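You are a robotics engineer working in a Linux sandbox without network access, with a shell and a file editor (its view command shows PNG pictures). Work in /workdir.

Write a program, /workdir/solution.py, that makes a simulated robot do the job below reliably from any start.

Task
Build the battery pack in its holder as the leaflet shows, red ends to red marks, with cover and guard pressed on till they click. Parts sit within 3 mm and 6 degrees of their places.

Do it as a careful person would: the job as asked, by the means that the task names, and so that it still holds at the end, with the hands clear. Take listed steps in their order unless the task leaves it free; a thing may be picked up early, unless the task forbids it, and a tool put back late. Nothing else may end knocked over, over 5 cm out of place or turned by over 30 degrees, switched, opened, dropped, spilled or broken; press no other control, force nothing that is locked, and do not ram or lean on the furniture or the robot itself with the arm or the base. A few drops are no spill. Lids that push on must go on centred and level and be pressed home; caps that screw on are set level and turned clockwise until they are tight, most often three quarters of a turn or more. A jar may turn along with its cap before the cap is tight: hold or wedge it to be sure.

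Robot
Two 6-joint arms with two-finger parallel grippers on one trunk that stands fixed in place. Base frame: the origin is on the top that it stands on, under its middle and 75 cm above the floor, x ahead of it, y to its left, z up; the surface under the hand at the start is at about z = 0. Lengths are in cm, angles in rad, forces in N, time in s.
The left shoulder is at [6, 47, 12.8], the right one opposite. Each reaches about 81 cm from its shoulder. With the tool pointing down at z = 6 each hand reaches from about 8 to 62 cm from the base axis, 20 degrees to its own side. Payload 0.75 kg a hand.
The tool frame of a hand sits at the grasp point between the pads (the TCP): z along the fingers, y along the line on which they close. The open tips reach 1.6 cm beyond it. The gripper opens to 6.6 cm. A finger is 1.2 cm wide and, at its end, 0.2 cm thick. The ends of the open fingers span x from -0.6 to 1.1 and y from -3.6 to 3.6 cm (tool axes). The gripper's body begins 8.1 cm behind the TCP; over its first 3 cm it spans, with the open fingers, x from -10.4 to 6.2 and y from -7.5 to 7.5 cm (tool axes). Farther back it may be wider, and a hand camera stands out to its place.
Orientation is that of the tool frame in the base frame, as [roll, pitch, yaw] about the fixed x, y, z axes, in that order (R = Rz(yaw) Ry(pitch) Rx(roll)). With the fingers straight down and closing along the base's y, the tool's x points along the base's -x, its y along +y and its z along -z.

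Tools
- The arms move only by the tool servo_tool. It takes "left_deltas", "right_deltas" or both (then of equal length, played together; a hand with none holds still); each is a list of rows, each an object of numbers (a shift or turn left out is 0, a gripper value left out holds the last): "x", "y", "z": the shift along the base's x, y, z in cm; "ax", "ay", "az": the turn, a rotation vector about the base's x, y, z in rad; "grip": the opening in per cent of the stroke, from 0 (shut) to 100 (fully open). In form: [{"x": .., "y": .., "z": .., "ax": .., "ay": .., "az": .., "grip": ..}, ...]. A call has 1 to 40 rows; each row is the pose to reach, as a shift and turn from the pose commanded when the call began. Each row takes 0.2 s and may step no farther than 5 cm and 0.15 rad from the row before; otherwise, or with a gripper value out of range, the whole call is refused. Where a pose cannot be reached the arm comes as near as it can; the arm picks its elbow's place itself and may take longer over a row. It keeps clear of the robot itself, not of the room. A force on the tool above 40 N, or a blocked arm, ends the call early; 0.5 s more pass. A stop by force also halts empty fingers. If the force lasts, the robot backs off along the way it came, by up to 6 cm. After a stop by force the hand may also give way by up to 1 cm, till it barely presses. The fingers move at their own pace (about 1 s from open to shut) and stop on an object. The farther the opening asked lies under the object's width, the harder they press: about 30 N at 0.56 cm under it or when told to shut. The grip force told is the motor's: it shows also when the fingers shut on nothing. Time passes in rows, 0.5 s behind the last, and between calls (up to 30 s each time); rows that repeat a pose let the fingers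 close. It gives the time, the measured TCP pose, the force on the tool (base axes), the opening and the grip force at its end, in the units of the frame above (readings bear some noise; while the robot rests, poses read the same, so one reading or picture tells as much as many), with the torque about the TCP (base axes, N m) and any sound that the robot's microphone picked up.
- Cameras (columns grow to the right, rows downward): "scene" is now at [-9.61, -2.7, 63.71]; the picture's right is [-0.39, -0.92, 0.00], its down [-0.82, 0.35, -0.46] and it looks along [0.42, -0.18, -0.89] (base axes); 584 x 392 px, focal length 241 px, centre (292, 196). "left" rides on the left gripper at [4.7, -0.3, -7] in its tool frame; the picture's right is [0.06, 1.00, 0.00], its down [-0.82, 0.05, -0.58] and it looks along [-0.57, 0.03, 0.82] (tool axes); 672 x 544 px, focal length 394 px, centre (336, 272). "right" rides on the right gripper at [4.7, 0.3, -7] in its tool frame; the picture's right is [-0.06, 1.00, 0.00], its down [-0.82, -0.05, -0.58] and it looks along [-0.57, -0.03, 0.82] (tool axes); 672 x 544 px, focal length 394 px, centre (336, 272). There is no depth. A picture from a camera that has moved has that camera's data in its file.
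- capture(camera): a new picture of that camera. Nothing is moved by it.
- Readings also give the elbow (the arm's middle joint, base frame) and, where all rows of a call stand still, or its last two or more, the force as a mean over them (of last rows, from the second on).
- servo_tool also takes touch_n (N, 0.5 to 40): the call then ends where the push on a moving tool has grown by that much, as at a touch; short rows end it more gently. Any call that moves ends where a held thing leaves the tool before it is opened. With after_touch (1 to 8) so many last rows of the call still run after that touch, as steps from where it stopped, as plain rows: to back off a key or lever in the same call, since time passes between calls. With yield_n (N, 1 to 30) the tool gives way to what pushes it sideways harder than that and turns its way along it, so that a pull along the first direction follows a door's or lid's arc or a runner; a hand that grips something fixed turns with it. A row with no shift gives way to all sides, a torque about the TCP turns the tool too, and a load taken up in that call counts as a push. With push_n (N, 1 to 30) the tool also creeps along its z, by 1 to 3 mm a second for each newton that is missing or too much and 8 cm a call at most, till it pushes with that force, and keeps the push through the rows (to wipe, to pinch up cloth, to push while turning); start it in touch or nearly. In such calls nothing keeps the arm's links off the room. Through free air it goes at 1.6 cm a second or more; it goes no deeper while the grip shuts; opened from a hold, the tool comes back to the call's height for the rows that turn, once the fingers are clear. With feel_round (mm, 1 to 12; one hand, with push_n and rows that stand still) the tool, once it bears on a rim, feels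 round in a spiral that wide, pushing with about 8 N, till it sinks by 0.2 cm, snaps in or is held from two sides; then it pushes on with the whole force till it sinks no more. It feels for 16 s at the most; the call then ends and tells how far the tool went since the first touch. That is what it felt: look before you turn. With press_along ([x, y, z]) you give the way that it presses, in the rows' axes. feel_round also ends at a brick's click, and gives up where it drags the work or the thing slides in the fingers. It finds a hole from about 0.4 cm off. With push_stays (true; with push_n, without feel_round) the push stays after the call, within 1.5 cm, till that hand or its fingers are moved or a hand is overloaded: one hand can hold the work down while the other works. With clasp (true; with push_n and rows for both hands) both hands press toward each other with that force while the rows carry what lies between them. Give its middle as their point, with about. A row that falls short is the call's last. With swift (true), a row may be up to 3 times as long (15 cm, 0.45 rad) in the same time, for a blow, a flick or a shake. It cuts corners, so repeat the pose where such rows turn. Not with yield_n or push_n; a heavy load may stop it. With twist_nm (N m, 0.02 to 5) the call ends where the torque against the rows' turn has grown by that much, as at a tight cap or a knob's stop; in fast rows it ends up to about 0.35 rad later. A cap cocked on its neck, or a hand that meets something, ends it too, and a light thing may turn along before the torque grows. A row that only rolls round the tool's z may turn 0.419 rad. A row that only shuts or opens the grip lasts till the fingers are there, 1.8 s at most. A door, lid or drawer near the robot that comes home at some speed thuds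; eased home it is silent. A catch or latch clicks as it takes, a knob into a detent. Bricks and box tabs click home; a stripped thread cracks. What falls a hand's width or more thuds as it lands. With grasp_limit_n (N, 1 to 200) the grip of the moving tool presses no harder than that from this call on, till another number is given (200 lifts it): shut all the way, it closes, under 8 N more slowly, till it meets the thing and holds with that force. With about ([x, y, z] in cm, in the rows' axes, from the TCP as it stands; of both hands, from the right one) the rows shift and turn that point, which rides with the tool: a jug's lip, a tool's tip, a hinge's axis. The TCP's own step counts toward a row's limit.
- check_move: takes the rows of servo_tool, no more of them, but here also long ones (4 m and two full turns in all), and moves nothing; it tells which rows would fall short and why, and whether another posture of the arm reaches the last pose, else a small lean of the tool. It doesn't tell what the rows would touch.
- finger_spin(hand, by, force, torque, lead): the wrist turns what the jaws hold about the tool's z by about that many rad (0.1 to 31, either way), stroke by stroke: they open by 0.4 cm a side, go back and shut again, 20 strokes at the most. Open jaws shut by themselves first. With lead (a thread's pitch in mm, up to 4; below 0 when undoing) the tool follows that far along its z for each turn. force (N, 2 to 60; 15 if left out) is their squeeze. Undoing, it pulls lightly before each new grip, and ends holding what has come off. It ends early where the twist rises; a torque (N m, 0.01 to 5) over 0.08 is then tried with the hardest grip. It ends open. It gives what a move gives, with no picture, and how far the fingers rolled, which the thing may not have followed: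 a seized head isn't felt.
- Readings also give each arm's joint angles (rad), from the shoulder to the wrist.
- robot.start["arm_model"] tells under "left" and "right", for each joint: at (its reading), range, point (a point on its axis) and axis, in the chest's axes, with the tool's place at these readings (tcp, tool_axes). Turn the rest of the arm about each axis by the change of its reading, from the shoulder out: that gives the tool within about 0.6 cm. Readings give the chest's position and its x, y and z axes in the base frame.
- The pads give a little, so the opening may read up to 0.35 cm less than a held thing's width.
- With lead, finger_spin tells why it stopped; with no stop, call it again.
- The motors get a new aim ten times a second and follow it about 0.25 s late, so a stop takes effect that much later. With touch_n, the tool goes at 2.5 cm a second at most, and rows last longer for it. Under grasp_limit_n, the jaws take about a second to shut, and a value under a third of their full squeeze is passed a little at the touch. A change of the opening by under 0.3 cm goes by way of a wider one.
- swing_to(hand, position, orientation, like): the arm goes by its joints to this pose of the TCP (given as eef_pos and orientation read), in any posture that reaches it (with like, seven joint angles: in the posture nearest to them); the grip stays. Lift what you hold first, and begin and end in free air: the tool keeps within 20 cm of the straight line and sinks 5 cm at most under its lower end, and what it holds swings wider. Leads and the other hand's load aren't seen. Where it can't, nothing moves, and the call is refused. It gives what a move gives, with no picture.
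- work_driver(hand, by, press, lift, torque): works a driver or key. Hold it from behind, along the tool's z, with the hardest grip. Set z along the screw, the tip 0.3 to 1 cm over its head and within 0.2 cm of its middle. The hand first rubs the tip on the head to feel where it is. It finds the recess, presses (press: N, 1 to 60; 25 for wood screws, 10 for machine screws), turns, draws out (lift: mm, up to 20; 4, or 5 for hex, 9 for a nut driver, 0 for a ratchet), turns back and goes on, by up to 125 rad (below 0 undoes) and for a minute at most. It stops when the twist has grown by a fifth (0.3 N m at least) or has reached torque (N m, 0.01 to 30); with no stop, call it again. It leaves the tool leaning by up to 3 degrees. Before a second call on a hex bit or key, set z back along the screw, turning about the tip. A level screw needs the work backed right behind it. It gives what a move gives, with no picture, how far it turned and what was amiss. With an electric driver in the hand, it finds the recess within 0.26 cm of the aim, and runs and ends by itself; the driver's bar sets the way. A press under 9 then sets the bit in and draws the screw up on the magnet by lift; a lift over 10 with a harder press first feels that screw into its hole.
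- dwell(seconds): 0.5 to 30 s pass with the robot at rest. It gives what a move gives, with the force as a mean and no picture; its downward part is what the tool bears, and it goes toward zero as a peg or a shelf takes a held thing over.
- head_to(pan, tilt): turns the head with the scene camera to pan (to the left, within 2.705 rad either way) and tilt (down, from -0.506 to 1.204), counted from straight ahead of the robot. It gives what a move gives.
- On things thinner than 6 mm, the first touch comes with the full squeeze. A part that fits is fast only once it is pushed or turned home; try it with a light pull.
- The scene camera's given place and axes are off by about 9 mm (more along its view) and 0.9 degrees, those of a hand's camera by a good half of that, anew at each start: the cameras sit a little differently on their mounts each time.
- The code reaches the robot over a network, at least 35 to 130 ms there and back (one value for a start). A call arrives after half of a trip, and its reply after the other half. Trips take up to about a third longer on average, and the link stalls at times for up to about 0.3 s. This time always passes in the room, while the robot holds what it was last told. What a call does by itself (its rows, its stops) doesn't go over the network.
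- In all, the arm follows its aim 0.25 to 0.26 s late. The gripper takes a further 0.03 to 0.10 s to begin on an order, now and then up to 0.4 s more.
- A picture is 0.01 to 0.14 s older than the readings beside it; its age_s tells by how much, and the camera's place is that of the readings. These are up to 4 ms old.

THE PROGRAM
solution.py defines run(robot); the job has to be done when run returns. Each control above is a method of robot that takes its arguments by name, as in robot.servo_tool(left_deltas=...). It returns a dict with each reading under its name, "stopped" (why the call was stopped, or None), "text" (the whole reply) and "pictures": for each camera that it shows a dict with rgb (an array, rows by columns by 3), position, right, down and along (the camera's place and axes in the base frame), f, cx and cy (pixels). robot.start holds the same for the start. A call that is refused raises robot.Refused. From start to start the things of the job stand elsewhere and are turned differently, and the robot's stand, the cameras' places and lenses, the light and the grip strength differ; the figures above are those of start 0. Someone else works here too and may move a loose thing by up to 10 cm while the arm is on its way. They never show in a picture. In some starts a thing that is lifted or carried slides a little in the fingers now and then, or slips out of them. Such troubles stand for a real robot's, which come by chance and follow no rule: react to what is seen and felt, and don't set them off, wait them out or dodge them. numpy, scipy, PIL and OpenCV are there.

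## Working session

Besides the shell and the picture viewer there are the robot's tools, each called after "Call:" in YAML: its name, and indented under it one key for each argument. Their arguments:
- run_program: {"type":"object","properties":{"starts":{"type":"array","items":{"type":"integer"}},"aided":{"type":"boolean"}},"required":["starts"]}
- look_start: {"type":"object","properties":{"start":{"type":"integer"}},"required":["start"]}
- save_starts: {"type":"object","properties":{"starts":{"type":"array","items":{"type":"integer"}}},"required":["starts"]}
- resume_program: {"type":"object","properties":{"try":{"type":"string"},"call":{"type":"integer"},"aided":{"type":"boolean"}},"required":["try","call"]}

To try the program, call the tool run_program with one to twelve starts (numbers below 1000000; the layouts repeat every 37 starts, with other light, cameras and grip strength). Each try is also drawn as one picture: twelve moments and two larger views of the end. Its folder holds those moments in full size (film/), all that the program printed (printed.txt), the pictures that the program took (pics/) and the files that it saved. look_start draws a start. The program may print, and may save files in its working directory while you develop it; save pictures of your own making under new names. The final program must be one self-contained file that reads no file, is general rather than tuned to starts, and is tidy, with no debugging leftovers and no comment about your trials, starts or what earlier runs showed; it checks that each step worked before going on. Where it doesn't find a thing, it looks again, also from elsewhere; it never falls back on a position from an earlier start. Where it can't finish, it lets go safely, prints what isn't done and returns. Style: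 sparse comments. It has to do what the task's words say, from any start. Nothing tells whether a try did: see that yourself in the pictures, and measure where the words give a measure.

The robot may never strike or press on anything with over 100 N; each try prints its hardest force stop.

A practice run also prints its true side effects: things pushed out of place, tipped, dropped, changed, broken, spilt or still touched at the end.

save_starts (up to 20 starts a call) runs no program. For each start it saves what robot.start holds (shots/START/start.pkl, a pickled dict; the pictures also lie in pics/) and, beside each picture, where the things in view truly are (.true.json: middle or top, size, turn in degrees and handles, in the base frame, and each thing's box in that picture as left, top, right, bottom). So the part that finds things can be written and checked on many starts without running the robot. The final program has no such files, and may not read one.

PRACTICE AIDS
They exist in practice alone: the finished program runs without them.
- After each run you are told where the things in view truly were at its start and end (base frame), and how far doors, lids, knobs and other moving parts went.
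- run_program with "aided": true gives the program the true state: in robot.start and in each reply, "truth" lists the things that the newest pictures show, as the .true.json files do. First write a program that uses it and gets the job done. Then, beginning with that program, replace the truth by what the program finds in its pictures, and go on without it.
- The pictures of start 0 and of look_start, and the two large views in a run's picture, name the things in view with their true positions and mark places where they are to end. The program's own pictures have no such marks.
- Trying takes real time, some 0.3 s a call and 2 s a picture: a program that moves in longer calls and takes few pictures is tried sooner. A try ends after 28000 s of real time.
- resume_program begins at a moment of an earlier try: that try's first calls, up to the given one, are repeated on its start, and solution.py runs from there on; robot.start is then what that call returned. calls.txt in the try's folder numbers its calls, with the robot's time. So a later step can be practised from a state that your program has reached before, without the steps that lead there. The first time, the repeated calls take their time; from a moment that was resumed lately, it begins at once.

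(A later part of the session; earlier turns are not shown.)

```bash
cd /workdir; cat src/e_arm.py
```

```text
# ---------------------------------------------------------------- arms

DOWN = turn(y=PI)
JOINT_LOW = np.array([-3.054, -1.815, 0.6, -3.054, 0.25, -3.054])
JOINT_HIGH = np.array([3.054, 1.221, 3.106, 3.054, 2.199, 3.054])
OPEN, TIP = 6.6, np.array([0.37, 0.0, 1.6])
# Expected errors of the joints' zeros, the arm's foot, the fingers' place on the wrist and the case's x, y and yaw.
ERROR_SIGMA = np.r_[0.015, 0.015, 0.015, 0.05, 0.03, 0.03, [0.3] * 3, [0.009] * 3, [0.08] * 3, [0.004] * 3, 3.0, 3.0, 0.1]


class Trouble(Exception):
    pass


class Dropped(Exception):
    pass


def joints_to_pose(q):
    return (turn(z=q[0]) @ turn(y=q[1]) @ shift(6, 0, 30) @ turn(y=q[2]) @ shift(z=30)
            @ turn(z=q[3]) @ turn(y=q[4]) @ turn(z=q[5]) @ shift(z=19.97))


def pose_to_joints(T):
    """Joint angles for a tool pose in the shoulder's frame; out of reach, the elbow comes out straight."""
    wrist, upper, offset = apply(T, [0, 0, -19.97]), np.hypot(6, 30), np.arctan2(6, 30)
    d, waist, slope = norm(wrist), np.arctan2(wrist[1], wrist[0]), np.arctan2(norm(wrist[:2]), wrist[2])
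    first = slope - np.arccos(np.clip((upper ** 2 + d * d - 900) / (2 * upper * d), -1, 1))
    second = slope + np.arccos(np.clip((900 + d * d - upper ** 2) / (60 * d), -1, 1))
    M = inv(turn(z=waist) @ turn(y=second)) @ T
    return np.array([waist, first - offset, second - first + offset,
                     np.arctan2(M[1, 2], M[0, 2]), np.arccos(np.clip(M[2, 2], -1, 1)), np.arctan2(M[2, 1], -M[2, 0])])


def between(A, B, share):
    return moved(A, gap(A, B) * share)


def raised(T, height):
    return shift(z=height) @ T


def line(A, B, step=2.5):
    v = gap(A, B)
    count = int(max(norm(v[:3]) / step, norm(v[3:]) / 0.11)) + 1
    return [between(A, B, (i + 1) / count) for i in range(count)]


def rows_to(start, targets, most_turn, opening=None):
    """Rows for up to 40 of the targets, as far as they stay within most_turn of start."""
    grip = {} if opening is None else {'grip': float(np.clip(opening / OPEN * 100, 0, 100))}
    rows, last = [], np.zeros(3)
    for T in targets[:40]:
        v = gap(start, T)
        last = min((v[3:], v[3:] - 2 * PI * unit(v[3:])), key=lambda w: norm(w - last))
        if norm(last) > most_turn:
            break
        rows.append(dict(zip(('x', 'y', 'z', 'ax', 'ay', 'az'), map(float, np.r_[v[:3], last])), **grip))
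    return rows


def hand_points(opening):
    """Points on the outside of the fingers, the gripper's body and its camera, in the tool frame."""
    h = np.array([0, 0.8, 1.6, 2.6, 4, 6, 8])
    fingers = [np.column_stack([x, side * np.minimum(opening / 2 + 0.2 + 0.44 * h, 7.5), 1.6 - h])
               for x in (-0.12 - 0.37 * h, 0.37 - 0.08 * h, 0.86 + 0.2 * h) for side in (-1, 1)]
    body = [(x, side * y, z) for side in (-1, 1)
            for x, y, z in ((-10.4, 3, -8.1), (-5, 7.5, -8.1), (3, 7.5, -8.1), (7.5, 2.2, -6.5), (3.5, 2.2, -6))]
    return np.vstack(fingers + [body])


class Link:
    """The robot with its latest readings, and a count of the clicks heard."""

    def __init__(self, robot):
        self.robot, self.reply, self.clicks = robot, robot.start, 0

    def servo(self, **arguments):
        self.reply = self.robot.servo_tool(**arguments)
        self.clicks += any(sound in self.reply['text'] for sound in ('snap', 'click'))
        #D dev_servo(self, arguments)
        #D if self.reply['stopped'] or any(w in self.reply['text'].lower() for w in ('sound','click','thud','hear')): log('REPLY', self.reply['stopped'], [l for l in self.reply['text'].split('\n') if any(w in l.lower() for w in ('sound','click','thud','hear'))])
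        return self.reply['stopped']

    def picture(self, camera):
        return self.robot.capture(camera=camera)['pictures'][camera]


class Arm:
    """One arm. Poses are true ones: the readings corrected by what its camera has shown of the case."""

    def __init__(self, link, name):
        self.link, self.name = link, name
        self.shoulder = shift(6, 47 if name == 'left' else -47, 12.8)
        self.home = self.shoulder @ shift(19, 0, 2) @ DOWN
        self.errors, self.sightings, self.case_guess = np.zeros(len(ERROR_SIGMA)), [], np.eye(4)
        self.slack, self.load = np.zeros(6), None
        view = View(link.reply['pictures'][name])
        self.table, self.finger_views = None, []
        self.mount = self.told_mount = inv(self.reading()) @ view.pose
        self.fit_fingers(view)

    def reading(self):
        T = shift(*self.link.reply[self.name + '_eef_pos'])
        T[:3, :3] = Rotation.from_euler('xyz', self.link.reply[self.name + '_orientation']).as_matrix()
        return T

    def opening(self):
        return self.link.reply[self.name + '_gripper_width']

    def force(self):
        return np.array(self.link.reply[self.name + '_wrist_force'])

    def joints(self):
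        return pose_to_joints(inv(self.shoulder) @ self.reading())

    def true_pose(self, q, e):
        return self.shoulder @ to_pose(e[6:12]) @ joints_to_pose(q + e[:6]) @ to_pose(e[12:18])

    def tool(self):
        return self.true_pose(self.joints(), self.errors)

    def case(self, e=None):
        return self.case_guess @ flat(*(self.errors if e is None else e)[18:])

    def aim(self, T):
        """The joint readings at which the tool is at T."""
        e = self.errors
        return pose_to_joints(inv(self.shoulder @ to_pose(e[6:12])) @ T @ inv(to_pose(e[12:18]))) - e[:6]

    def fit_fingers(self, view):
        """Finds where the camera really sits on the hand from the fingers' outlines."""
        self.finger_views.append((view, self.opening()))
        prior, fits = inv(self.told_mount), []
        for T in [inv(self.mount)] + [shift(z=z) @ prior for z in (-0.8, 0.8)]:
            for reach in (45, 30, 18, 9, 4, 2.5):
                edges = [FingerEdges(v, T, opening, reach) for v, opening in self.finger_views]
                T, _ = adjust(edges, T, prior, spread(0.5, 0.5, 0.5, 0.004, 0.004, 0.004), reach)
            fits.append((sum((e.weight * (np.abs(e.misses(T)) < 0.7)).sum() for e in edges), T))
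        self.mount = inv(max(fits, key=lambda f: f[0])[1])
        #D log(self.name, 'fingers', [int(f[0]) for f in fits], 'of', 140 * len(edges), to_vector(prior @ self.mount) * DEG)

    def look(self):
        view = View(self.link.picture(self.name), self.table)
        if self.table is None:
            self.table = view.table
        if self.load is None and len(self.finger_views) < 5:
            self.fit_fingers(copy.deepcopy(view))
        view.pose = self.tool() @ self.mount
        hide_fingers(view, inv(self.mount), self.opening())
        #D dev_view(self, view)
        return view

    def calibrate(self, view, found):
        """Takes in a sighting of the case and moves the view to where the camera then is."""
        scatter = np.linalg.inv(0.3 * found.told + 1e-3 * np.eye(6)) + np.linalg.inv(spread(*[0.05] * 3, *[0.003] * 3))
        self.sightings.append((self.joints(), inv(found.pose) @ view.pose, np.linalg.cholesky(np.linalg.inv(scatter)).T))
        recent = self.sightings[:4] + self.sightings[4:][-8:]

        def misses(e):
            return np.concatenate([e / ERROR_SIGMA] + [
                trust @ to_vector(seen @ inv(self.true_pose(q, e) @ self.mount) @ self.case(e)) for q, seen, trust in recent])

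        for _ in range(3 if len(recent) < 5 else 1):
            miss = misses(self.errors)
            slope = np.column_stack([misses(self.errors + 1e-6 * d) - miss for d in np.eye(len(ERROR_SIGMA))]) * 1e6
            self.errors = self.errors - np.linalg.lstsq(slope, miss, rcond=None)[0]
        view.pose = self.tool() @ self.mount
        #D log('  calib', self.name, 'chi', round(norm(misses(self.errors)), 1), 'local', to_vector(inv(self.case()) @ view.pose @ inv(self.sightings[-1][1])) * DEG, *(['dq', self.errors[:6] * 57.3, 'case', self.case()[:2, 3]] if len(recent) < 5 else []))
        return view.pose @ inv(self.sightings[-1][1])

    def strain(self, T):
        """How awkward the pose is for this arm: infinite if out of reach, large close to its own foot or the trunk."""
        q = self.aim(T)
        if np.any(q < JOINT_LOW + 0.05) or np.any(q > JOINT_HIGH - 0.07):
            return np.inf
        room = norm(apply(inv(self.shoulder) @ T, [0, 0, -5])[:2]) - 2 * min(1.0, abs(np.sin(q[5])) / 0.7)
        trunk = norm(apply(T, [(-9, 0, -9), (6, 0, -7), (0, 6, -8), (0, -6, -8)])[:, :2]).min()
        return (3 * max(0, 1.0 - q[2]) + 3 * max(0, abs(q[5]) - 2.75)
                + 0.3 * max(0, 16.5 - room) + 2 * max(0, 14.6 - room) + 0.4 * max(0, 7 - trunk))

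    def can(self, path):
        """Whether the robot finds the path in reach and clear of itself."""
        picks = np.unique(np.linspace(0, len(path) - 1, 40).round().astype(int))
        rows = rows_to(self.reading(), [self.shoulder @ joints_to_pose(self.aim(path[i])) for i in picks], 5.2)
        try:
            text = self.link.robot.check_move(**{self.name + '_deltas': rows})['text']
        except self.link.robot.Refused as refusal:
            #D log('CHECK refused', refusal)
            return False
        #D if 'fall short' in text: log('CHECK', len(rows), text[:60], '...', text[text.find('('):][:150])
        return 'fall short' not in text

    def leaning(self, T):
        """T, leant about the fingertips if that spares the shoulder a short way back through its friction."""
        q, now = self.aim(T), self.joints()[1]
        if not 0 < (now - q[1]) * self.slack[1] < 0.013:
            return T
        about, axis = T @ shift(*TIP), T[:3, :3].T @ [-np.sin(q[0]), np.cos(q[0]), 0]
        rate = (self.aim(about @ turn(*0.01 * axis) @ shift(*-TIP))[1] - q[1]) / 0.01
        return about @ turn(*np.clip((now - q[1]) / rate, -0.03, 0.03) * axis) @ shift(*-TIP)

    def move(self, path, opening=None):
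        """Follows the path from where the tool is, taking up each joint's friction whenever it reverses."""
        start, turned, slack, targets = self.reading(), self.joints(), self.slack, []
        play = np.array([3, 8 + 0.19 * norm(start[:2, 3] - self.shoulder[:2, 3]), 4.5, 3, 3, 3]) / 1000
        for T in path:
            q = self.aim(self.leaning(T) if len(path) == 1 else T)
            moving = np.abs(q - turned) > 0.003
            turned, slack = np.where(moving, q, turned), np.where(moving, np.sign(q - turned), slack)
            targets += line(targets[-1] if targets else start, self.shoulder @ joints_to_pose(q + play * (slack - self.slack)), 4.8)
        self.slack = slack
        targets.append(targets[-1])
        while targets:
            rows = rows_to(start, targets, 2.9, opening)
            stopped = self.link.servo(**{self.name + '_deltas': rows})
            if self.load is not None and self.opening() < self.load.width - 0.6:
                raise Dropped
            if stopped:
                self.slack = np.zeros(6)
                return False
            start, targets = targets[len(rows) - 1], targets[len(rows):]
        return True

    def grip(self, opening):
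        self.link.servo(**{self.name + '_deltas': rows_to(DOWN, [DOWN] * 4, 1, opening)})

    def settle(self, T, within=0.1, tries=4):
        for _ in range(tries):
            v = gap(self.tool(), self.leaning(T))
            if norm(v[:3]) < within and norm(v[3:]) < 0.012 + 0.03 * within:
                break
            self.move(line(self.tool(), T))
        #D if within < 0.2: log('  settle', _, gap(self.tool(), T) * DEG)

    def creep(self, goal, way, limit, step=0.3, steer=True):
        """Goes to goal along the direction way in short steps till a force resists; gives the distance left."""
        free, clicks = None, self.link.clicks
        for _ in range(int(norm(gap(self.tool(), goal)[:3]) / step) + 9):
            here = self.tool()
            left = gap(here, goal)[:3] @ way
            if left < 0.05 or self.link.clicks > clicks:
                break
            ahead = shift(*(-way * max(0, left - step))) @ goal if steer else shift(*(way * min(left, step))) @ here
            if not self.move([ahead]):
                break
            push = -self.force() @ way
            free = min(push, 6.0) if free is None else free
            #D log('  creep', gap(self.tool(), goal) * DEG, 'F', self.force(), 'w', self.opening())
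            if push - free > limit and gap(here, self.tool())[:3] @ way < 0.6 * min(left, step):
                break
        return gap(self.tool(), goal)[:3] @ way

    def sweep(self, A, B):
        """A straight path on which the tool turns the way that its wrist can."""
        ends = []
        for T in (A, B):
            q, axis = self.aim(T), np.cross([0, 0, -1], T[:3, 2])
            tilt = unit(axis) * np.arccos(np.clip(-T[2, 2], -1, 1))
            yaw = yaw_of(turn(*-tilt) @ T @ DOWN)
            ends.append(np.r_[T[:3, 3], tilt[:2], q[0] - q[5] + wrap(yaw - q[0] + q[5])])
        run = ends[1] - ends[0]
        count = int(max(norm(run[:3]) / 2.5, norm(run[3:]) / 0.1)) + 1
        return [shift(*v[:3]) @ turn(*v[3:5]) @ turn(z=v[5]) @ DOWN
                for v in ends[0] + np.outer(np.arange(1, count + 1) / count, run)]

    def lowest(self, T):
        points = apply(T, hand_points(OPEN if self.load is None else self.opening()))
        if self.load is not None:
            points = np.vstack([points, apply(T @ self.load.held, self.load.kind.model.corners)])
        return points[:, 2].min()

    def above(self, T, floor):
        """T raised till hand and load are over floor, and drawn in or out as far as the reach demands."""
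        high = raised(T, max(0.0, floor - self.lowest(T)))
        out = unit((T[:3, 3] - self.shoulder[:3, 3]) * [1, 1, 0])
        return min((shift(*(out * d)) @ high for d in (0, -1, -2, -3, -4.5, 1.5, 3)),
                   key=lambda U: self.strain(U) + 0.7 * norm(U[:3, 3] - high[:3, 3]))

    def routes(self, start, goal, floor):
        """Paths to goal that cross above floor: the straight one, and some by way of open places."""
        A, B = self.above(start, floor), self.above(goal, floor)
        across = self.sweep(A, B)
        yield line(start, A) + across + line(B, goal)
        for (x, y), share in itertools.product(((22, 20), (18, 32), (26, 8)), (0.5, 0.0, 1.0)):
            via = across[int(share * (len(across) - 1))].copy()
            q = self.aim(via)
            via[:2, 3] = x, y * np.sign(self.shoulder[1, 3])
            via = moved(via, np.r_[0, 0, 0, 0, 0, self.aim(via)[0] - q[0]])
            yield line(start, A) + self.sweep(A, via) + self.sweep(via, B) + line(B, goal)
```

```bash
cd /workdir; sed -n 1,300p src/f_job.py
```

```text
# ---------------------------------------------------------------- the job

Plan = namedtuple('Plan', 'cost arm pick hold width opening target final')
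LYING = spread(1.0, 1.0, 0.5, 0.015, 0.015, 0.2)
ASKEW = spread(1.0, 1.0, 1.0, 0.15, 0.15, 0.2)
TABLE_MIDDLE, TABLE_RADIUS = (22.0, 0.0), 58.0
MAP = shift(-20, -80)
# Heights over its seat at which a part clears the pack and meets its guides, and the force to press it with.
GUIDES = {'clamp': (1.45, 1.45, 7), 'board': (0.55, 0.55, 7), 'cover': (3.3, 1.0, 24), 'guard': (1.25, 1.25, 24)}


class Part:
    """A loose part: its pose on the table or, once held, in the tool frame."""

    def __init__(self, kind, pose):
        self.kind, self.pose, self.held, self.width, self.handled = kind, pose, None, None, False


def differs(kind, A, B, distance, angle):
    return norm(A[:3, 3] - B[:3, 3]) > distance or abs(wrap(yaw_of(inv(A) @ B), kind.period)) > angle


def dipped(hold, along, lift):
    """A cell's pose from its seat with the end far from the fingers dipped; along and lift tell where that end is."""
    end = -np.sign(apply(hold, TIP)[1])
    return shift(0, end * (3.25 + along), lift) @ turn(x=-end * 0.16) @ shift(0, -end * 3.25)


class Job:
    def __init__(self, robot):
        self.link = Link(robot)
        self.arms = [Arm(self.link, name) for name in ('left', 'right')]
        self.case, self.pack, self.top = None, CASE.model, PIN_Z
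        self.scene_error, self.leaflet_distance = np.eye(4), None
        self.loose, self.seated, self.solids, self.red_votes = [], [], [], np.zeros(5)

    # -------- getting about

    def clearance(self, points):
        """Distance on the table from the leaflets' feet, negative behind them."""
        x, y = np.clip(apply(inv(self.scene_error @ MAP), points)[:, :2], 0, 159).astype(int).T
        return self.leaflet_distance[y, x]

    def things(self, but=None):
        return [(p.kind.model, p.pose) for p in self.loose if p is not but] + [(self.pack, self.case)] * (self.case is not None)

    def crowding(self, T, opening, but=None):
        """How closely the hand at T comes to the table, the leaflets and other things."""
        points = apply(T, hand_points(opening))
        cost = 5 * max(0, 1.2 - points[-10:, 2].min()) + 10 * max(0, -points[:, 2].min())
        if self.leaflet_distance is not None:
            cost += 0.6 * max(0, 3.5 - (self.clearance(points) + 0.25 * points[:, 2]).min())
        low = points[points[:, 2] < self.floor()]
        for model, pose in self.things(but):
            if len(low) and norm(pose[:3, 3] - T[:3, 3]) < 22:
                room = model.distance(apply(inv(pose), low)).min()
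                cost += 1.5 * max(0, 0.7 - room) + 6 * max(0, -room)
        return cost

    def floor(self):
        return max(self.top, COVER.model.high[:, 2].max()) + 2.2

    def route(self, arm, goal, then=()):
        routes = []
        for path in arm.routes(arm.tool(), goal, self.floor()):
            cost = max(min(arm.strain(T), 50) + self.crowding(T, 4.0) for T in path[::2] + path[-1:])
            if cost < 1 and not routes and arm.can(path + list(then)):
                return path
            routes.append((cost + 0.02 * len(path), path))
        routes.sort(key=lambda r: r[0])
        return next((path for cost, path in routes[:4] if cost < 50 and arm.can(path + list(then))), None)

    def travel(self, arm, goal, opening=None):
        for other in self.arms:
            if other is not arm and goal is not arm.home:
                self.park(other)
        for _ in range(3):
            path = self.route(arm, goal)
            if path is None:
                return False
            if arm.move(path, opening):
                arm.settle(goal, 0.5, 2)
                return True
        return False

    def park(self, arm):
        if norm(arm.tool()[:3, 3] - arm.home[:3, 3]) > 4 and not self.travel(arm, arm.home):
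            raise Trouble(f'the {arm.name} arm finds no way back')

    def view_from(self, arm, grasp, opening=OPEN):
        """Goes to where the camera shows what the hand would hold at grasp."""
        out = unit((grasp[:3, 3] - arm.shoulder[:3, 3]) * [1, 1, 0])
        options = [(abs(x - 2) * 0.15 + abs(z - 7) * 0.2 + abs(d) * 0.25, shift(*(out * d)) @ raised(grasp @ shift(x=x), z))
                   for x in (2, 0, -2) for z in (7, 5.5) for d in (0, -2, 2, 4)]
        options = sorted(((cost + arm.strain(T) + self.crowding(T, opening), T) for cost, T in options), key=lambda o: o[0])
        return any(self.travel(arm, T, opening) for cost, T in options[:5] if cost < 50)

    # -------- finding things

    def overview(self, pan=0.0):
        for arm in self.arms:
            self.park(arm)
        self.link.robot.head_to(pan=pan, tilt=1.08)
        view = View(self.link.picture('scene'))
        view.pose = self.scene_error @ view.pose
        #D dev_view(None, view)
        return view

    def map_leaflets(self, view):
        strange = (norm(unit(view.relative) - unit(np.ones(3))) > 0.04).astype(np.float32)
        strange = view.from_above(strange, MAP, 1.0, 160, 1.0)
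        strange[:, :48] = 0
        mask = cv2.dilate((cv2.blur(strange, (7, 25)) > 0.9).astype(np.uint8), np.ones((25, 7), np.uint8))
        self.leaflet_distance = cv2.distanceTransform(1 - mask, cv2.DIST_L2, 3) - cv2.distanceTransform(mask, cv2.DIST_L2, 3)

    def on_holder(self, pose):
        return bool(np.all(np.abs(apply(inv(self.case), pose[:3, 3])[:2]) < CASE.model.half[:2] + 0.5))

    def candidates(self, view, kind, centre=TABLE_MIDDLE, radius=TABLE_RADIUS):
        """Where this view may show such a part: first on the table, then fallen on the pack."""
        step = 0.35 if radius > 20 else 0.2
        poses = spot(view, kind, centre, radius, CRADLE_Z if kind is CELL else 0.0, step)
        poses = [p for p in poses if self.clearance(p[None, :3, 3])[0] > 1]
        if kind is CASE:
            return poses
        fallen = spot(view, kind, self.case[:2, 3], 11, 5.6 if kind is GUARD else 3.5, step)
        return [p for p in poses if not self.on_holder(p)] + [
            p for p in fallen if self.on_holder(p) and norm(p[:2, 3] - centre) < radius
            and all(differs(kind, p, self.case @ seat, 1.3, 0.3) for k, seat in self.seated if k is kind)]

    def lookouts(self):
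        for pan in (0.0, 0.4, -0.4):
            yield self.overview(pan)
        for (x, y, yaw), arm in itertools.product(((20, 4, 0), (20, 26, 0), (30, 6, 2.6), (28, 28, 2.6), (26, 46, 0.5)), self.arms):
            side = np.sign(arm.shoulder[1, 3])
            if self.travel(arm, flat(x, side * y, -side * yaw, 17) @ DOWN, OPEN):
                yield arm.look()

    def search(self, kind):
        """Looks all over the table for a loose part of this kind."""
        self.loose = [p for p in self.loose if p.kind is not kind]
        refuted = []
        for view in self.lookouts():
            parts = [Part(kind, p) for p in self.candidates(view, kind) if all(differs(kind, p, q, 2, 0.4) for q in refuted)]
            for part in parts[:2]:
                refuted.append(part.pose)
                if self.find(part):
                    self.loose += [part] + [p for p in parts[:5] if kind is CELL and p is not part and not self.on_holder(p.pose)]
                    return part
        raise Trouble(f'no loose {kind.name} is to be seen')

    def find_case(self):
        for pan in (0.0, 0.4, -0.4):
            view = self.overview(pan)
            self.map_leaflets(view)
            poses = self.candidates(view, CASE)
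            if poses:
                self.case = poses[0]
                return view
        raise Trouble('the lower case is not to be seen')

    def survey(self, arm):
        """Looks at the case from several sides to learn the arm's errors."""
        arm.case_guess = self.case
        waist = np.arctan2(*(self.case[:2, 3] - arm.shoulder[:2, 3])[::-1])
        for spin, back, aside, far in ((-0.3, 0.15, 0, 11), (-1.7, 0.45, 0.1, 9), (1.2, 0.15, 0.3, 9), (2.4, 0.25, -0.3, 9),
                                       (0.4, 0.3, 0, 14), (-1.0, 0.3, -0.2, 12), (1.7, 0.3, 0, 12)):
            if len(arm.sightings) >= 4:
                return
            T = shift(*apply(arm.case(), [0, 0, 2.5])) @ turn(z=waist) @ turn(aside, -back) @ turn(z=spin) @ DOWN @ shift(z=-far)
            if not self.travel(arm, T, OPEN - 0.7 * (len(arm.sightings) % 3)):
                continue
            view = arm.look()
            starts = [arm.case()] if arm.sightings else []
            for _ in range(2):
                fits = [fit(view, self.pack, p, spread(2, 2, 2, 0.1, 0.1, 0.1), reaches=(30, 20, 12, 7, 4, 2.5)) for p in starts]
                #D for f in fits: dev_fit('survey', view, self.pack, f)
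                good = [f for f in fits if f.quality > 0.55]
                if good:
                    arm.calibrate(view, max(good, key=lambda f: f.quality))
                    self.read_marks(view, arm.case())
                    break
                starts = [raised(p, z) for z in (0, -1.2, 1.2) for p in spot(view, CASE, self.case[:2, 3], 12, z, 0.25)[:1]]
        if len(arm.sightings) < 3:
            raise Trouble(f'the {arm.name} hand does not see the case')

    def read_marks(self, view, case):
        """Adds what this view shows of each slot's red mark to the votes for its side."""
        red = view.likeness()[RED]
        for side in (-1, 1):
            for dy in (-0.35, 0.35):
                uv = view.project(apply(case, [(side * (MARK_X - 0.35), y + dy, 2.06) for y in SLOTS]))
                self.red_votes += side * view.sees(uv) * (view.sample(red, uv[None])[0] > 0.6)

    def begin(self):
        view = self.find_case()
        seen = self.case
        for arm in self.arms[::-1]:
            self.survey(arm)
            self.case = arm.case()
        if not np.all(self.red_votes):
            raise Trouble('the red marks are not to be seen')
        self.solids = CASE.model.solids + [disc(side * MARK_X, y, 0.7, (2.0, 2.06), RED) for y, side in zip(SLOTS, np.sign(self.red_votes))]
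        self.pack = Model(self.solids)
        self.scene_error = shift(*(self.case[:3, 3] - seen[:3, 3]))
        view.pose = self.scene_error @ view.pose
        for kind, count in ((CELL, 5), (CLAMP, 1), (BOARD, 1), (COVER, 1), (GUARD, 1)):
            self.loose += [Part(kind, p) for p in self.candidates(view, kind)[:count] if not self.on_holder(p)]
        #D log('votes', self.red_votes, 'parts', [(p.kind.name, p.pose[:2, 3].round(1)) for p in self.loose])

    def locate(self, arm, part, radius):
        """Measures a loose part with the hand's camera; with a radius it is sought that far round."""
        view, kind, others = arm.look(), part.kind, [(self.pack, arm.case())]
        starts, reaches = [part.pose], (10, 6, 3.5, 2.5)
        if radius:
            poses = self.candidates(view, kind, part.pose[:2, 3], radius)
            starts, reaches = sorted(poses, key=lambda p: norm(p[:3, 3] - part.pose[:3, 3]))[:4] + starts, (18, *reaches)
        for start in starts:
            fits = [fit(view, kind.model, start @ turn(z=yaw), LYING, others, reaches)
                    for yaw in ((0, PI / 2) if kind is GUARD and radius else (0,))]
            best = max(fits, key=lambda f: f.quality)
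            if best.quality < 0.7 or self.on_holder(best.pose):
                fits = [fit(view, kind.model, start @ turn(x=tilt), ASKEW, others, reaches) for tilt in (0, 0.2, -0.2)]
                best = max([best] + [f for f in fits if f.quality > best.quality + 0.08], key=lambda f: f.quality)
            #D dev_fit('locate ' + kind.name, view, kind.model, best, others, part.pose)
            if best.quality > 0.55 and all(differs(kind, best.pose, arm.case() @ seat, 0.9, 0.3) for k, seat in self.seated if k is kind):
                if kind is CELL and radius:
                    step = shift(*(best.pose[:3, 3] - part.pose[:3, 3]))
                    for other in self.loose:
                        if other.kind is CELL and other is not part and norm(step[:3, 3]) < 2:
                            other.pose = step @ other.pose
                part.pose = best.pose
                return True
        return False

    def nearest_arm(self, pose):
        return min(self.arms, key=lambda arm: norm(arm.home[:2, 3] - pose[:2, 3]))

    def find(self, part):
        """Looks for the part from close by, round where it is thought to be."""
        arm = self.nearest_arm(part.pose)
        waist = np.arctan2(*(part.pose[:2, 3] - arm.shoulder[:2, 3])[::-1])
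        for spin in (0.0, 2.0, -2.0):
            grasp = shift(*part.pose[:3, 3]) @ shift(z=part.kind.tip + 2.5) @ turn(z=waist + spin) @ DOWN
            if self.view_from(arm, grasp) and self.locate(arm, part, 13):
                return True
        return False

    def watch(self, arm):
        """Measures the held part in the fingers and the case under it; gives the case's pose, or None without the part."""
        view, part, case = arm.look(), arm.load, arm.case()
        tool, kind = arm.tool(), part.kind
        axes = np.zeros((6, 6))
        axes[:3, :3] = axes[3:, 3:] = part.held[:3, :3]
        stiffness = axes.T @ spread(0.6, 0.06, 0.5, 0.012, 0.2, 0.012) @ axes
        best = None
        for slide in ((0, 0, 0), (0, 0.4, 0), (0.5, 0, 0), (-0.5, 0, 0), (0, 0, 0.15), (0, 0, -0.15), (0, 0.8, 0), (1, 0, 0), (-1, 0, 0)):
            start = tool @ shift(slide[0], 0, slide[1]) @ shift(*TIP) @ turn(y=slide[2]) @ shift(*-TIP) @ part.held
            found = fit(view, kind.model, start, stiffness, [(self.pack, case)], (14, 8, 4, 2.5), tool @ part.held)
            best = found if best is None or found.quality > best.quality else best
            if best.quality > 0.75:
                break
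        #D dev_fit('held ' + kind.name, view, kind.model, best, [(self.pack, case)], tool @ part.held)
        if best.quality < 0.4:
            return None
        part.held = inv(tool) @ best.pose
        return self.see_case(arm, view, [(kind.model, best.pose)])

    def see_case(self, arm, view, others=()):
        found = fit(view, self.pack, arm.case(), spread(0.2, 0.2, 0.2, 0.008, 0.008, 0.008), others, (10, 6, 3.5, 2.5))
        #D dev_fit('case', view, self.pack, found, others, arm.case())
        return arm.calibrate(view, found) if found.quality > 0.5 and found.count > 40 else arm.case()

    # -------- taking a part

    def grasps(self, kind):
        """Ways to hold a part: cost, tool pose in the part's frame, width, offset from the middle and lean."""
        for (side, width), flip, offset, lean in itertools.product(
                enumerate(kind.widths), (0, PI), kind.offsets, (0, 0.15, -0.15, 0.3, -0.3, 0.45, -0.45, 0.6, -0.6)):
            hold = (turn(z=flip + (1 - side) * PI / 2) @ shift(offset, 0, kind.tip + 0.45 * abs(np.sin(lean)))
                    @ turn(y=lean) @ DOWN @ shift(*-TIP))
            yield 1.5 * abs(lean) + 4 * lean ** 2 + 0.3 * abs(offset) + 0.05 * (offset > 0), hold, width, offset, lean

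    def plans(self, arm, part, targets, final):
        kind, dip = part.kind, final and part.kind is CELL
        skews = ([(2.5 * abs(a), turn(y=a)) for a in (0, 0.2, -0.2, 0.35, -0.35, 0.5, -0.5)] if kind is CELL else
                 [(6 * abs(a), turn(z=a)) for a in (0, 0.2, -0.2, 0.4, -0.4)])
        by_post = dip and abs(targets[0][1, 3]) > 1.5 * PITCH
        for cost, hold, width, offset, lean in self.grasps(kind):
            if dip and not offset or by_post and offset * lean <= 0 or final and (abs(lean) > 0.5 or kind is GUARD and offset):
                continue
            ends = [(max(arm.strain(T), arm.strain(raised(T, 4.5)) - 0.3) + 3 * abs(roll), target, turn(y=roll))
                    for target in targets for roll in ((0, 0.12, -0.12, 0.24, -0.24) if dip else (0,))
                    for T in [arm.case() @ target @ (dipped(hold, 0, 0) if dip else np.eye(4)) @ turn(y=roll) @ hold]]
            strain, target, roll = min(ends, key=lambda e: e[0])
            if strain == np.inf:
                continue
            for extra, skew in skews:
```

```bash
cd /workdir; sed -n 300,560p src/f_job.py; cat dev/hooks.py dev/ev.sh dev/sv.py dev/t_guard.py dev/mont.py dev/env.py
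```

```text
            for extra, skew in skews:
                T = part.pose @ skew @ hold
                total = cost + extra + strain + arm.strain(T)
                if total < 20:
                    opening = width + (1.6 + 4 * abs(skew[0, 1]) if kind is not CELL else 0.5 if self.on_holder(part.pose) else 1.0)
                    total += self.crowding(T, opening, part) + 0.04 * norm(gap(arm.tool(), T)[3:])
                    yield Plan(total, arm, skew @ hold, roll @ hold, width, opening, target, final)

    def free_spot(self, arm, part):
        """Poses, in the case's frame, at which the arm can set the part down to grip it anew."""
        side = np.sign(arm.shoulder[1, 3])
        points = np.array([(x, side * y, 0) for x in range(14, 37, 2) for y in range(12, 42, 2)], float)
        room = np.min([model.distance(apply(inv(pose), points)) for model, pose in self.things(part)]
                      + [self.clearance(points) - 4, norm(points[:, :2] - arm.shoulder[:2, 3]) - 15], axis=0)
        x, y, _ = points[room.argmax()]
        return [inv(arm.case()) @ flat(x, y, yaw, 0.9 * (part.kind is CELL)) for yaw in np.arange(4) * PI / 2]

    def choose(self, part, seats):
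        plans = [plan for arm in self.arms for plan in self.plans(arm, part, seats, True)]
        if min([p.cost for p in plans], default=99) > 2.5:
            plans += [plan._replace(cost=plan.cost + 2.5) for arm in self.arms
                      for plan in self.plans(arm, part, self.free_spot(arm, part), False)]
        for plan in sorted(plans, key=lambda p: p.cost)[:60]:
            arm, T = plan.arm, part.pose @ plan.pick
            for other in self.arms:
                if other is not arm:
                    self.park(other)
            path = next(arm.routes(arm.tool(), T @ shift(z=-3), self.floor()))
            if arm.can(path + [T]) or plan.cost < 1.5 and self.route(arm, T @ shift(z=-3), [T]):
                #D log('plan', part.kind.name, arm.name, round(plan.cost, 2), 'pick', to_vector(plan.pick), 'width', plan.width, plan.final)
                return plan
        return None

    def fetch(self, part, seats):
        """Picks the part up; gives the plan by which it is held, or None if it has to be sought again."""
        kind, measured = part.kind, None
        for _ in range(8):
            plan, before = self.choose(part, seats), part.pose
            if plan is None and measured:
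                raise Trouble(f'the {kind.name} lies where no hand can grip it')
            if plan is None or plan.arm is not measured:
                if not (plan and self.view_from(plan.arm, part.pose @ plan.pick) and self.locate(plan.arm, part, 13)):
                    if not self.find(part):
                        return None
                measured = plan.arm if plan else self.nearest_arm(part.pose)
                continue
            arm, measured = plan.arm, None
            back = shift(z=-(kind.model.high[:, 2].max() - kind.tip + 1.0))
            if (self.reach(arm, part.pose @ plan.pick @ back, plan.opening + 1.0) and self.locate(arm, part, 0)
                    and not differs(kind, before, part.pose, 0.8, 0.1) and self.grasp(arm, part, plan, back)):
                return plan
        return None

    def reach(self, arm, goal, opening):
        """Goes the short way to a goal close by, or else round by a safe height."""
        v = gap(arm.tool(), goal)
        if norm(v[:2]) < 5 and norm(v[3:]) < 0.5:
            path = line(arm.tool(), between(arm.tool(), raised(goal, -v[2] * 0.3), 1.0)) + [goal]
            if arm.can(path) and arm.move(path, opening):
                arm.settle(goal, 0.25, 2)
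                return True
        return self.travel(arm, goal, opening)

    def grasp(self, arm, part, plan, back):
        goal = part.pose @ plan.pick
        arm.move([goal @ back], plan.opening)
        arm.settle(goal @ back, 0.15, 2)
        left = arm.creep(goal, goal[:3, 2], 7, 0.6)
        if left < 0.35:
            arm.grip(0)
        #D log('grasp', part.kind.name, 'left', round(left, 2), 'width', arm.opening(), gap(arm.tool(), goal) * DEG)
        if left >= 0.35 or not -0.45 < arm.opening() - plan.width < 0.2:
            arm.grip(plan.opening)
            arm.move(line(arm.tool(), goal @ back))
            return False
        x, _, z, _, pitch, _ = to_vector(inv(arm.tool()) @ goal)
        part.held, part.width = shift(x, 0, z) @ turn(y=pitch) @ inv(plan.hold), plan.width
        arm.load = part
        self.loose.remove(part)
        arm.move(line(arm.tool(), raised(arm.tool(), 2.5), 0.9))
        return True

    # -------- putting it in

    def hover(self, arm, pose, height):
        """Brings the held part to pose, in the case's frame, from height above; gives the case's pose or None."""
        for lift in (height, 0):
            case = self.watch(arm)
            if case is None:
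                return None
            goal = case @ pose @ inv(arm.load.held)
            if lift:
                arm.settle(raised(goal, min(lift, max(0.0, (arm.tool() - goal)[2, 3]))), 0.3, 1)
                arm.creep(goal, -case[:3, 2], 8, 0.5)
            else:
                arm.settle(goal, 0.07)
        return case

    def let_go(self, arm, spare):
        part = arm.load
        part.pose, part.handled, arm.load = arm.tool() @ part.held, True, None
        self.loose.append(part)
        arm.grip(part.width + spare)
        here = arm.tool()
        arm.move(line(here, raised(here, 2.8), 0.7))

    def lay_cell(self, arm, seat):
        """Dips the far end into the slot, slides it against the wall and lowers the held end."""
        hold = inv(arm.load.held)
        if not self.travel(arm, arm.case() @ seat @ dipped(hold, -0.45, 3.3) @ hold):
            return False
        case = self.hover(arm, seat @ dipped(hold, -0.45, 1.25), 2.0)
        if case is None:
            return False
        hold, down = inv(arm.load.held), -case[:3, 2]
        arm.creep(case @ seat @ dipped(hold, -0.45, 0.15) @ hold, down, 6, 0.4)
        for along in (0.0, 0.15):
            arm.move([case @ seat @ dipped(hold, along, 0.1) @ hold])
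            #D log('  slide', to_vector(inv(case @ seat @ dipped(hold, 0, 0)) @ arm.tool() @ arm.load.held) * DEG, arm.force())
        tips = apply(arm.tool(), [TIP + (x, y, 0) for x in (-0.4, 0.4) for y in (-1, 1)])
        arm.creep(raised(arm.tool(), WALL_Z + 0.1 + case[2, 3] - tips[:, 2].min()), down, 9, 0.3, steer=False)
        #D dev_peek(self, arm, seat)
        self.let_go(arm, 0.3)
        return True

    def push_on(self, arm, seat):
        """Lowers the held part over its guides and presses it home, trying again where it catches."""
        #D kind = arm.load.kind
        clear, entry, force = GUIDES[arm.load.kind.name]
        clicks = self.link.clicks
        if not self.travel(arm, arm.case() @ raised(seat, clear + 1.8) @ inv(arm.load.held)):
            return False
        for dx, dy in ((0, 0), (0, 0), (0.12, 0), (-0.12, 0), (0, 0.12), (0, -0.12)):
            case = self.hover(arm, shift(dx, dy, clear + 0.45) @ seat, 1.5)
            if case is None:
                return False
            hold, down = inv(arm.load.held), -case[:3, 2]
            arm.creep(case @ shift(dx, dy, entry + 0.3) @ seat @ hold, down, 6, 0.5)
            arm.creep(case @ shift(dx, dy, entry - 0.1) @ seat @ hold, down, 6, 0.22)
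            arm.creep(case @ raised(seat, -0.6) @ hold, down, force, 0.28, steer=False)
            height = (inv(case @ seat) @ arm.tool() @ arm.load.held)[2, 3]
            #D log('pushed', kind.name, to_vector(inv(case @ seat) @ arm.tool() @ arm.load.held) * DEG, arm.force(), 'clicks', self.link.clicks)
            #D dev_peek(self, arm, seat)
            if self.link.clicks > clicks:
                arm.move([raised(arm.tool(), -0.25)])
                break
            if height < 0.25 and arm.load.kind in (CLAMP, BOARD):
                break
            arm.move(line(arm.tool(), case @ raised(seat, clear + 1.4) @ hold, 0.7))
        self.let_go(arm, 1.2)
        return True

    def set_down(self, arm):
        """Lays the held part on a free piece of table or, with no way there, on what is under it."""
        goals = sorted((arm.case() @ target @ inv(arm.load.held) for target in self.free_spot(arm, arm.load)), key=arm.strain)
        any(self.travel(arm, raised(goal, 1.5)) for goal in goals[:2])
        arm.creep(raised(arm.tool(), -arm.lowest(arm.tool()) - 0.4), np.array([0, 0, -1.0]), 5)
        self.let_go(arm, 1.2)

    def inspect(self, arm, part, seat):
        """Whether the part sits in its seat; if not, its pose is updated where it can be seen."""
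        kind, middle = part.kind, shift(*apply(arm.case() @ seat, [0, 0, part.kind.tip + 1.6]))
        upright = middle @ DOWN
        poses = [upright @ turn(z=a) for a in (-0.8, 0.8, -2.35, 2.35)]
        self.view_from(arm, min(poses, key=lambda T: min(arm.strain(raised(T, 6)), 5) + 0.3 * norm(gap(arm.tool(), T)[3:])))
        view = arm.look()
        case = self.see_case(arm, view, [(kind.model, arm.case() @ seat)])
        others = [(self.pack, case)]
        level = fit(view, kind.model, case @ seat, spread(0.3, 0.3, 0.003, 1e-4, 1e-4, 1e-4 if kind is CELL else 0.05), others)
        fits = [fit(view, kind.model, case @ seat @ shift(z=z) @ turn(x=tilt), spread(0.3, 0.3, 0.5, 0.1, 0.02, 0.05), others)
                for z, tilt in ((0, 0), (0.45, 0.13), (0.45, -0.13), (0.9, 0))]
        best = max(fits, key=lambda f: f.quality)
        #D dev_fit('level ' + kind.name, view, kind.model, level, others, case @ seat)
        #D dev_fit('inspect ' + kind.name, view, kind.model, best, others, case @ seat)
        error = to_vector(inv(case @ seat) @ level.pose)
        if best.quality > 0.45:
            part.pose = best.pose
        return level.quality > max(0.5, best.quality - 0.2) and norm(error[:2]) < 0.22 and abs(error[5]) < 0.03

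    def add_to_pack(self, kind, seat):
        for low, high, paint, bevel, axis, edges in kind.model.solids:
            corners = apply(seat, [low, high])
            axis = axis if axis < 0 else int(np.abs(seat[:3, axis]).argmax())
            self.solids.append((corners.min(0), corners.max(0), paint, bevel, axis, edges and kind is COVER))
        self.seated.append((kind, seat))
        self.pack = Model(self.solids)
        self.top = self.pack.high[:, 2].max()

    def put_in(self, part, seats):
        """One attempt at taking the part to one of the seats; gives the arm that put it there, if one did."""
        try:
            plan = self.fetch(part, seats)
            if plan is None:
                self.loose.remove(part)
                return None
            if not (plan.final and (self.lay_cell if part.kind is CELL else self.push_on)(plan.arm, plan.target)):
                self.set_down(plan.arm)
            return plan.arm
        except Dropped:
            arm = next(arm for arm in self.arms if arm.load is part)
            #D log('DROPPED', part.kind.name, arm.tool()[:3, 3], self.link.reply['stopped'])
            self.let_go(arm, 1.2)
            part.pose = flat(*part.pose[:2, 3], yaw_of(part.pose), min(part.pose[2, 3], 3.5 if self.on_holder(part.pose) else 0.5))
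            if not self.find(part):
                self.loose.remove(part)
                return None
            return self.nearest_arm(part.pose)

    def fit_part(self, kind, places):
        """Puts a part of this kind in the first of these places, unless it falls into another; removes that place."""
        turns = [turn(z=yaw) for yaw in np.arange(0, 6, kind.period)]
        for _ in range(10):
            parts, clicks = [p for p in self.loose if p.kind is kind] or [self.search(kind)], self.link.clicks
            part = max(parts, key=lambda p: 100 * p.handled + min(norm(p.pose[:2, 3] - arm.shoulder[:2, 3]) for arm in self.arms))
            arm = self.put_in(part, [places[0] @ T for T in turns])
            for (i, place), T in itertools.product(enumerate(places), turns):
                if arm and not differs(kind, arm.case() @ place @ T, part.pose, 1.5, 0.2):
                    if self.link.clicks > clicks if kind in (COVER, GUARD) else self.inspect(arm, part, place @ T):
                        self.loose.remove(part)
                        self.add_to_pack(kind, places.pop(i))
                        #D log('DONE', kind.name)
                        return
        raise Trouble(f'the {kind.name} could not be put in')

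    def build(self):
        self.begin()
        cells = [flat(0, SLOTS[slot], -np.sign(self.red_votes[slot]) * PI / 2, CELL_Z) for slot in (0, 4, 1, 3, 2)]
        while cells:
            self.fit_part(CELL, cells)
        for kind, height in ((CLAMP, POST_Z), (BOARD, 4.75), (COVER, 2.0), (GUARD, 6.3)):
            self.fit_part(kind, [shift(z=height)])

    def clear_away(self):
        for arm in self.arms:
            if arm.load is not None:
                try:
                    self.set_down(arm)
                except Dropped:
                    self.let_go(arm, 1.2)
            self.park(arm)


def run(robot):
    job = Job(robot)
    #D dev_start(job)
    for step in (job.build, job.clear_away):
        try:
            step()
        except (Trouble, robot.Refused) as trouble:
            print(f'Not finished: {trouble}. In place: {", ".join(kind.name for kind, _ in job.seated) or "nothing"}.')


import pickle as _pk, time as _time
from PIL import Image as _Image
np.set_printoptions(linewidth=200, suppress=True, precision=2)
DEG = np.array([1, 1, 1, 57.3, 57.3, 57.3])
_S = {'n': 0, 'job': None, 'k': 0}


def log(*a):
    j = _S['job']
    print(f"{j.link.reply['time'] if j else 0:6.1f}", *a)


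def dev_start(job):
    _S['job'] = job


def dev_view(arm, view):
    _S['n'] += 1
    view.n = _S['n']
    view.arm = arm
    _pk.dump(dict(rgb=np.clip(view.relative * view.table, 0, 255).astype('u1'), raw=_S.get('raw'), pose=view.pose, table=view.table, blind=np.packbits(view.blind),
                  name=arm and arm.name, mount=arm and arm.mount, case=arm and arm.case(), opening=arm and arm.opening(),
                  held=arm and arm.load and arm.load.held, solids=_S['job'].pack.solids) if False else
             dict(raw=_S.get('raw'), pose=view.pose, table=view.table, name=arm and arm.name, mount=arm and arm.mount, case=arm and arm.case(), opening=arm and arm.opening(),
                  held=arm and arm.load and arm.load.held, solids=_S['job'].pack.solids), open(f"v{view.n:03d}.pk", 'wb'))


_picture = Link.picture


def _pic(self, camera):
    p = _picture(self, camera)
    _S['raw'] = dict(p)
    return p


Link.picture = _pic


def dev_fit(what, view, model, found, others=(), ref=None):
    _S['k'] += 1
    e = Edges(view, model, found.pose, others, 2.5)
    im = (255 * np.clip(view.relative * view.table / 255, 0, 1) ** 0.7).astype('u1')
    T = inv(view.pose) @ found.pose
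    if len(e.points):
        for q, m, w in zip(view.pixels(apply(T, e.points)), e.misses(T), e.weight):
            cv2.circle(im, tuple(int(x) for x in np.round(q)), 1, (0, 255, 0) if w > 0 and abs(m) < 1.2 else (0, 60, 255), -1)
    name = f"f{view.n:03d}_{_S['k']:03d}_{what.replace(' ', '_')}.jpg"
    _Image.fromarray(im[::-1, ::-1]).save(name, quality=88)
    log(f'{what} q={found.quality:.2f} n={found.count}', name[:8], 'at', found.pose[:3, 3], 'd', None if ref is None else to_vector(inv(ref) @ found.pose) * DEG)


def dev_peek(job, arm, seat):
    view = arm.look()
    part = arm.load
    case = fit(view, job.pack, arm.case(), spread(0.2, 0.2, 0.2, 0.008, 0.008, 0.008), [(part.kind.model, arm.tool() @ part.held)], (10, 6, 3.5, 2.5)).pose
    f = fit(view, part.kind.model, arm.tool() @ part.held, spread(.3, .3, .3, .1, .02, .05), [(job.pack, case)])
    dev_fit('peek ' + part.kind.name, view, part.kind.model, f, [(job.pack, case)], case @ seat)


def dev_done(job, kind):
    log('DONE', kind.name)


def dev_servo(link, arguments):
    keep = {k: v for k, v in link.reply.items() if k != 'pictures'}
    with open('servo.pk', 'ab') as f:
        _pk.dump((arguments, keep), f)
#!/bin/bash
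# notable events of a run
sed -n '/votes/,$p' /workdir/runs/$1/printed.txt | grep -v "calib\| case q\|creep\|settle\|slide\|peek" | cut -c1-${2:-135}
import sys; sys.path.insert(0,'/workdir/dev')
from t_fric import *
run,t0,t1=sys.argv[1],float(sys.argv[2]),float(sys.argv[3])
np.set_printoptions(precision=2)
for a,r in records(run):
    if t0<=r['time']<=t1:
        k=[x for x in a if x.endswith('deltas')][0]; n=k.split('_')[0]; l=a[k][-1]
        print(r['time'],n,len(a[k]),'d',np.array([l[x] for x in ('x','y','z','ax','ay','az')]),'at',r[n+'_eef_pos'],np.round(r[n+'_orientation'],2),'F',r[n+'_wrist_force'],'w',r[n+'_gripper_width'],'q',np.round(r[n+'_joint angles'],2)[[0,1,3,4,5,6]] if 'q' in sys.argv else '',r['stopped'] or '')
        if 'rows' in sys.argv:
            for l in a[k]: print('     ',np.array([l[x] for x in ('x','y','z','ax','ay','az')]))
import sys; sys.path.insert(0,'/workdir/dev')
from env import *
import pickle
def load(n,run='012_start1'):
    d=pickle.load(open(f'/workdir/runs/{run}/v{n:03d}.pk','rb'))
    v=View(d['raw'],d['table']); v.pose=d['pose']
    if d['mount'] is not None: hide_fingers(v,inv(d['mount']),d['opening'])
    return v,d
if __name__=='__main__':
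  for hx,hy,h,b in ((1.65,1.95,1.55,.12),(1.65,1.95,1.6,.2),(1.65,1.95,1.6,.3),(1.62,1.92,1.58,.15),(1.62,1.92,1.58,.08),(1.6,1.9,1.58,.08)):
    m=Model([box(hx,hy,(0,h),YELLOW,b)],0.1)
    out=[]
    for n,p in ((58,flat(26.41,-41.55,np.radians(27+90))),(59,flat(26.41,-41.55,np.radians(27+90))),(63,None)):
        v,d=load(n)
        if p is None: p=d['case']@shift(z=6.3)
        f=fit(v,m,p,LYING,[],(18,10,6,3.5,2.5))
        out.append((round(f.quality,2),to_vector(inv(p)@f.pose)[:3].round(2)))
    print(hx,hy,h,b,out)
import sys
from PIL import Image
def mont(files,out,cols=3,rot=0,scale=1):
    ims=[Image.open(f).convert('RGB') for f in files]
    if rot: ims=[i.rotate(rot) for i in ims]
    if scale!=1: ims=[i.resize((int(i.width*scale),int(i.height*scale)),Image.LANCZOS) for i in ims]
    w=max(i.width for i in ims);h=max(i.height for i in ims)
    W=Image.new('RGB',(w*cols,h*((len(ims)+cols-1)//cols)))
    for k,i in enumerate(ims): W.paste(i,((k%cols)*w,(k//cols)*h))
    W.save(out)
if __name__=='__main__':
    mont(sys.argv[5:],sys.argv[1],int(sys.argv[2]),int(sys.argv[3]),float(sys.argv[4]))
import sys,glob,pickle,json,time
for f in sorted(glob.glob('/workdir/src/*.py')): exec(compile(open(f).read(),f,'exec'))
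from PIL import Image
sys.path.insert(0,'/workdir/dev')
from lay import truth
np.set_printoptions(linewidth=200,suppress=True,precision=3)
NAMES={'cell':'battery cell','clamp':'cell clamp','board':'circuit board','cover':'pack cover','guard':'terminal guard','case':'lower pack case'}
def sheet(ims,out,cols=3,maxw=1800):
    w=max(i.shape[1] for i in ims);h=max(i.shape[0] for i in ims)
    W=np.zeros((h*((len(ims)+cols-1)//cols),w*cols,3),'u1')
    for k,i in enumerate(ims): W[(k//cols)*h:(k//cols)*h+i.shape[0],(k%cols)*w:(k%cols)*w+i.shape[1]]=i
    if W.shape[1]>maxw: W=cv2.resize(W,None,fx=maxw/W.shape[1],fy=maxw/W.shape[1],interpolation=cv2.INTER_AREA)
    Image.fromarray(W).save(out)
```

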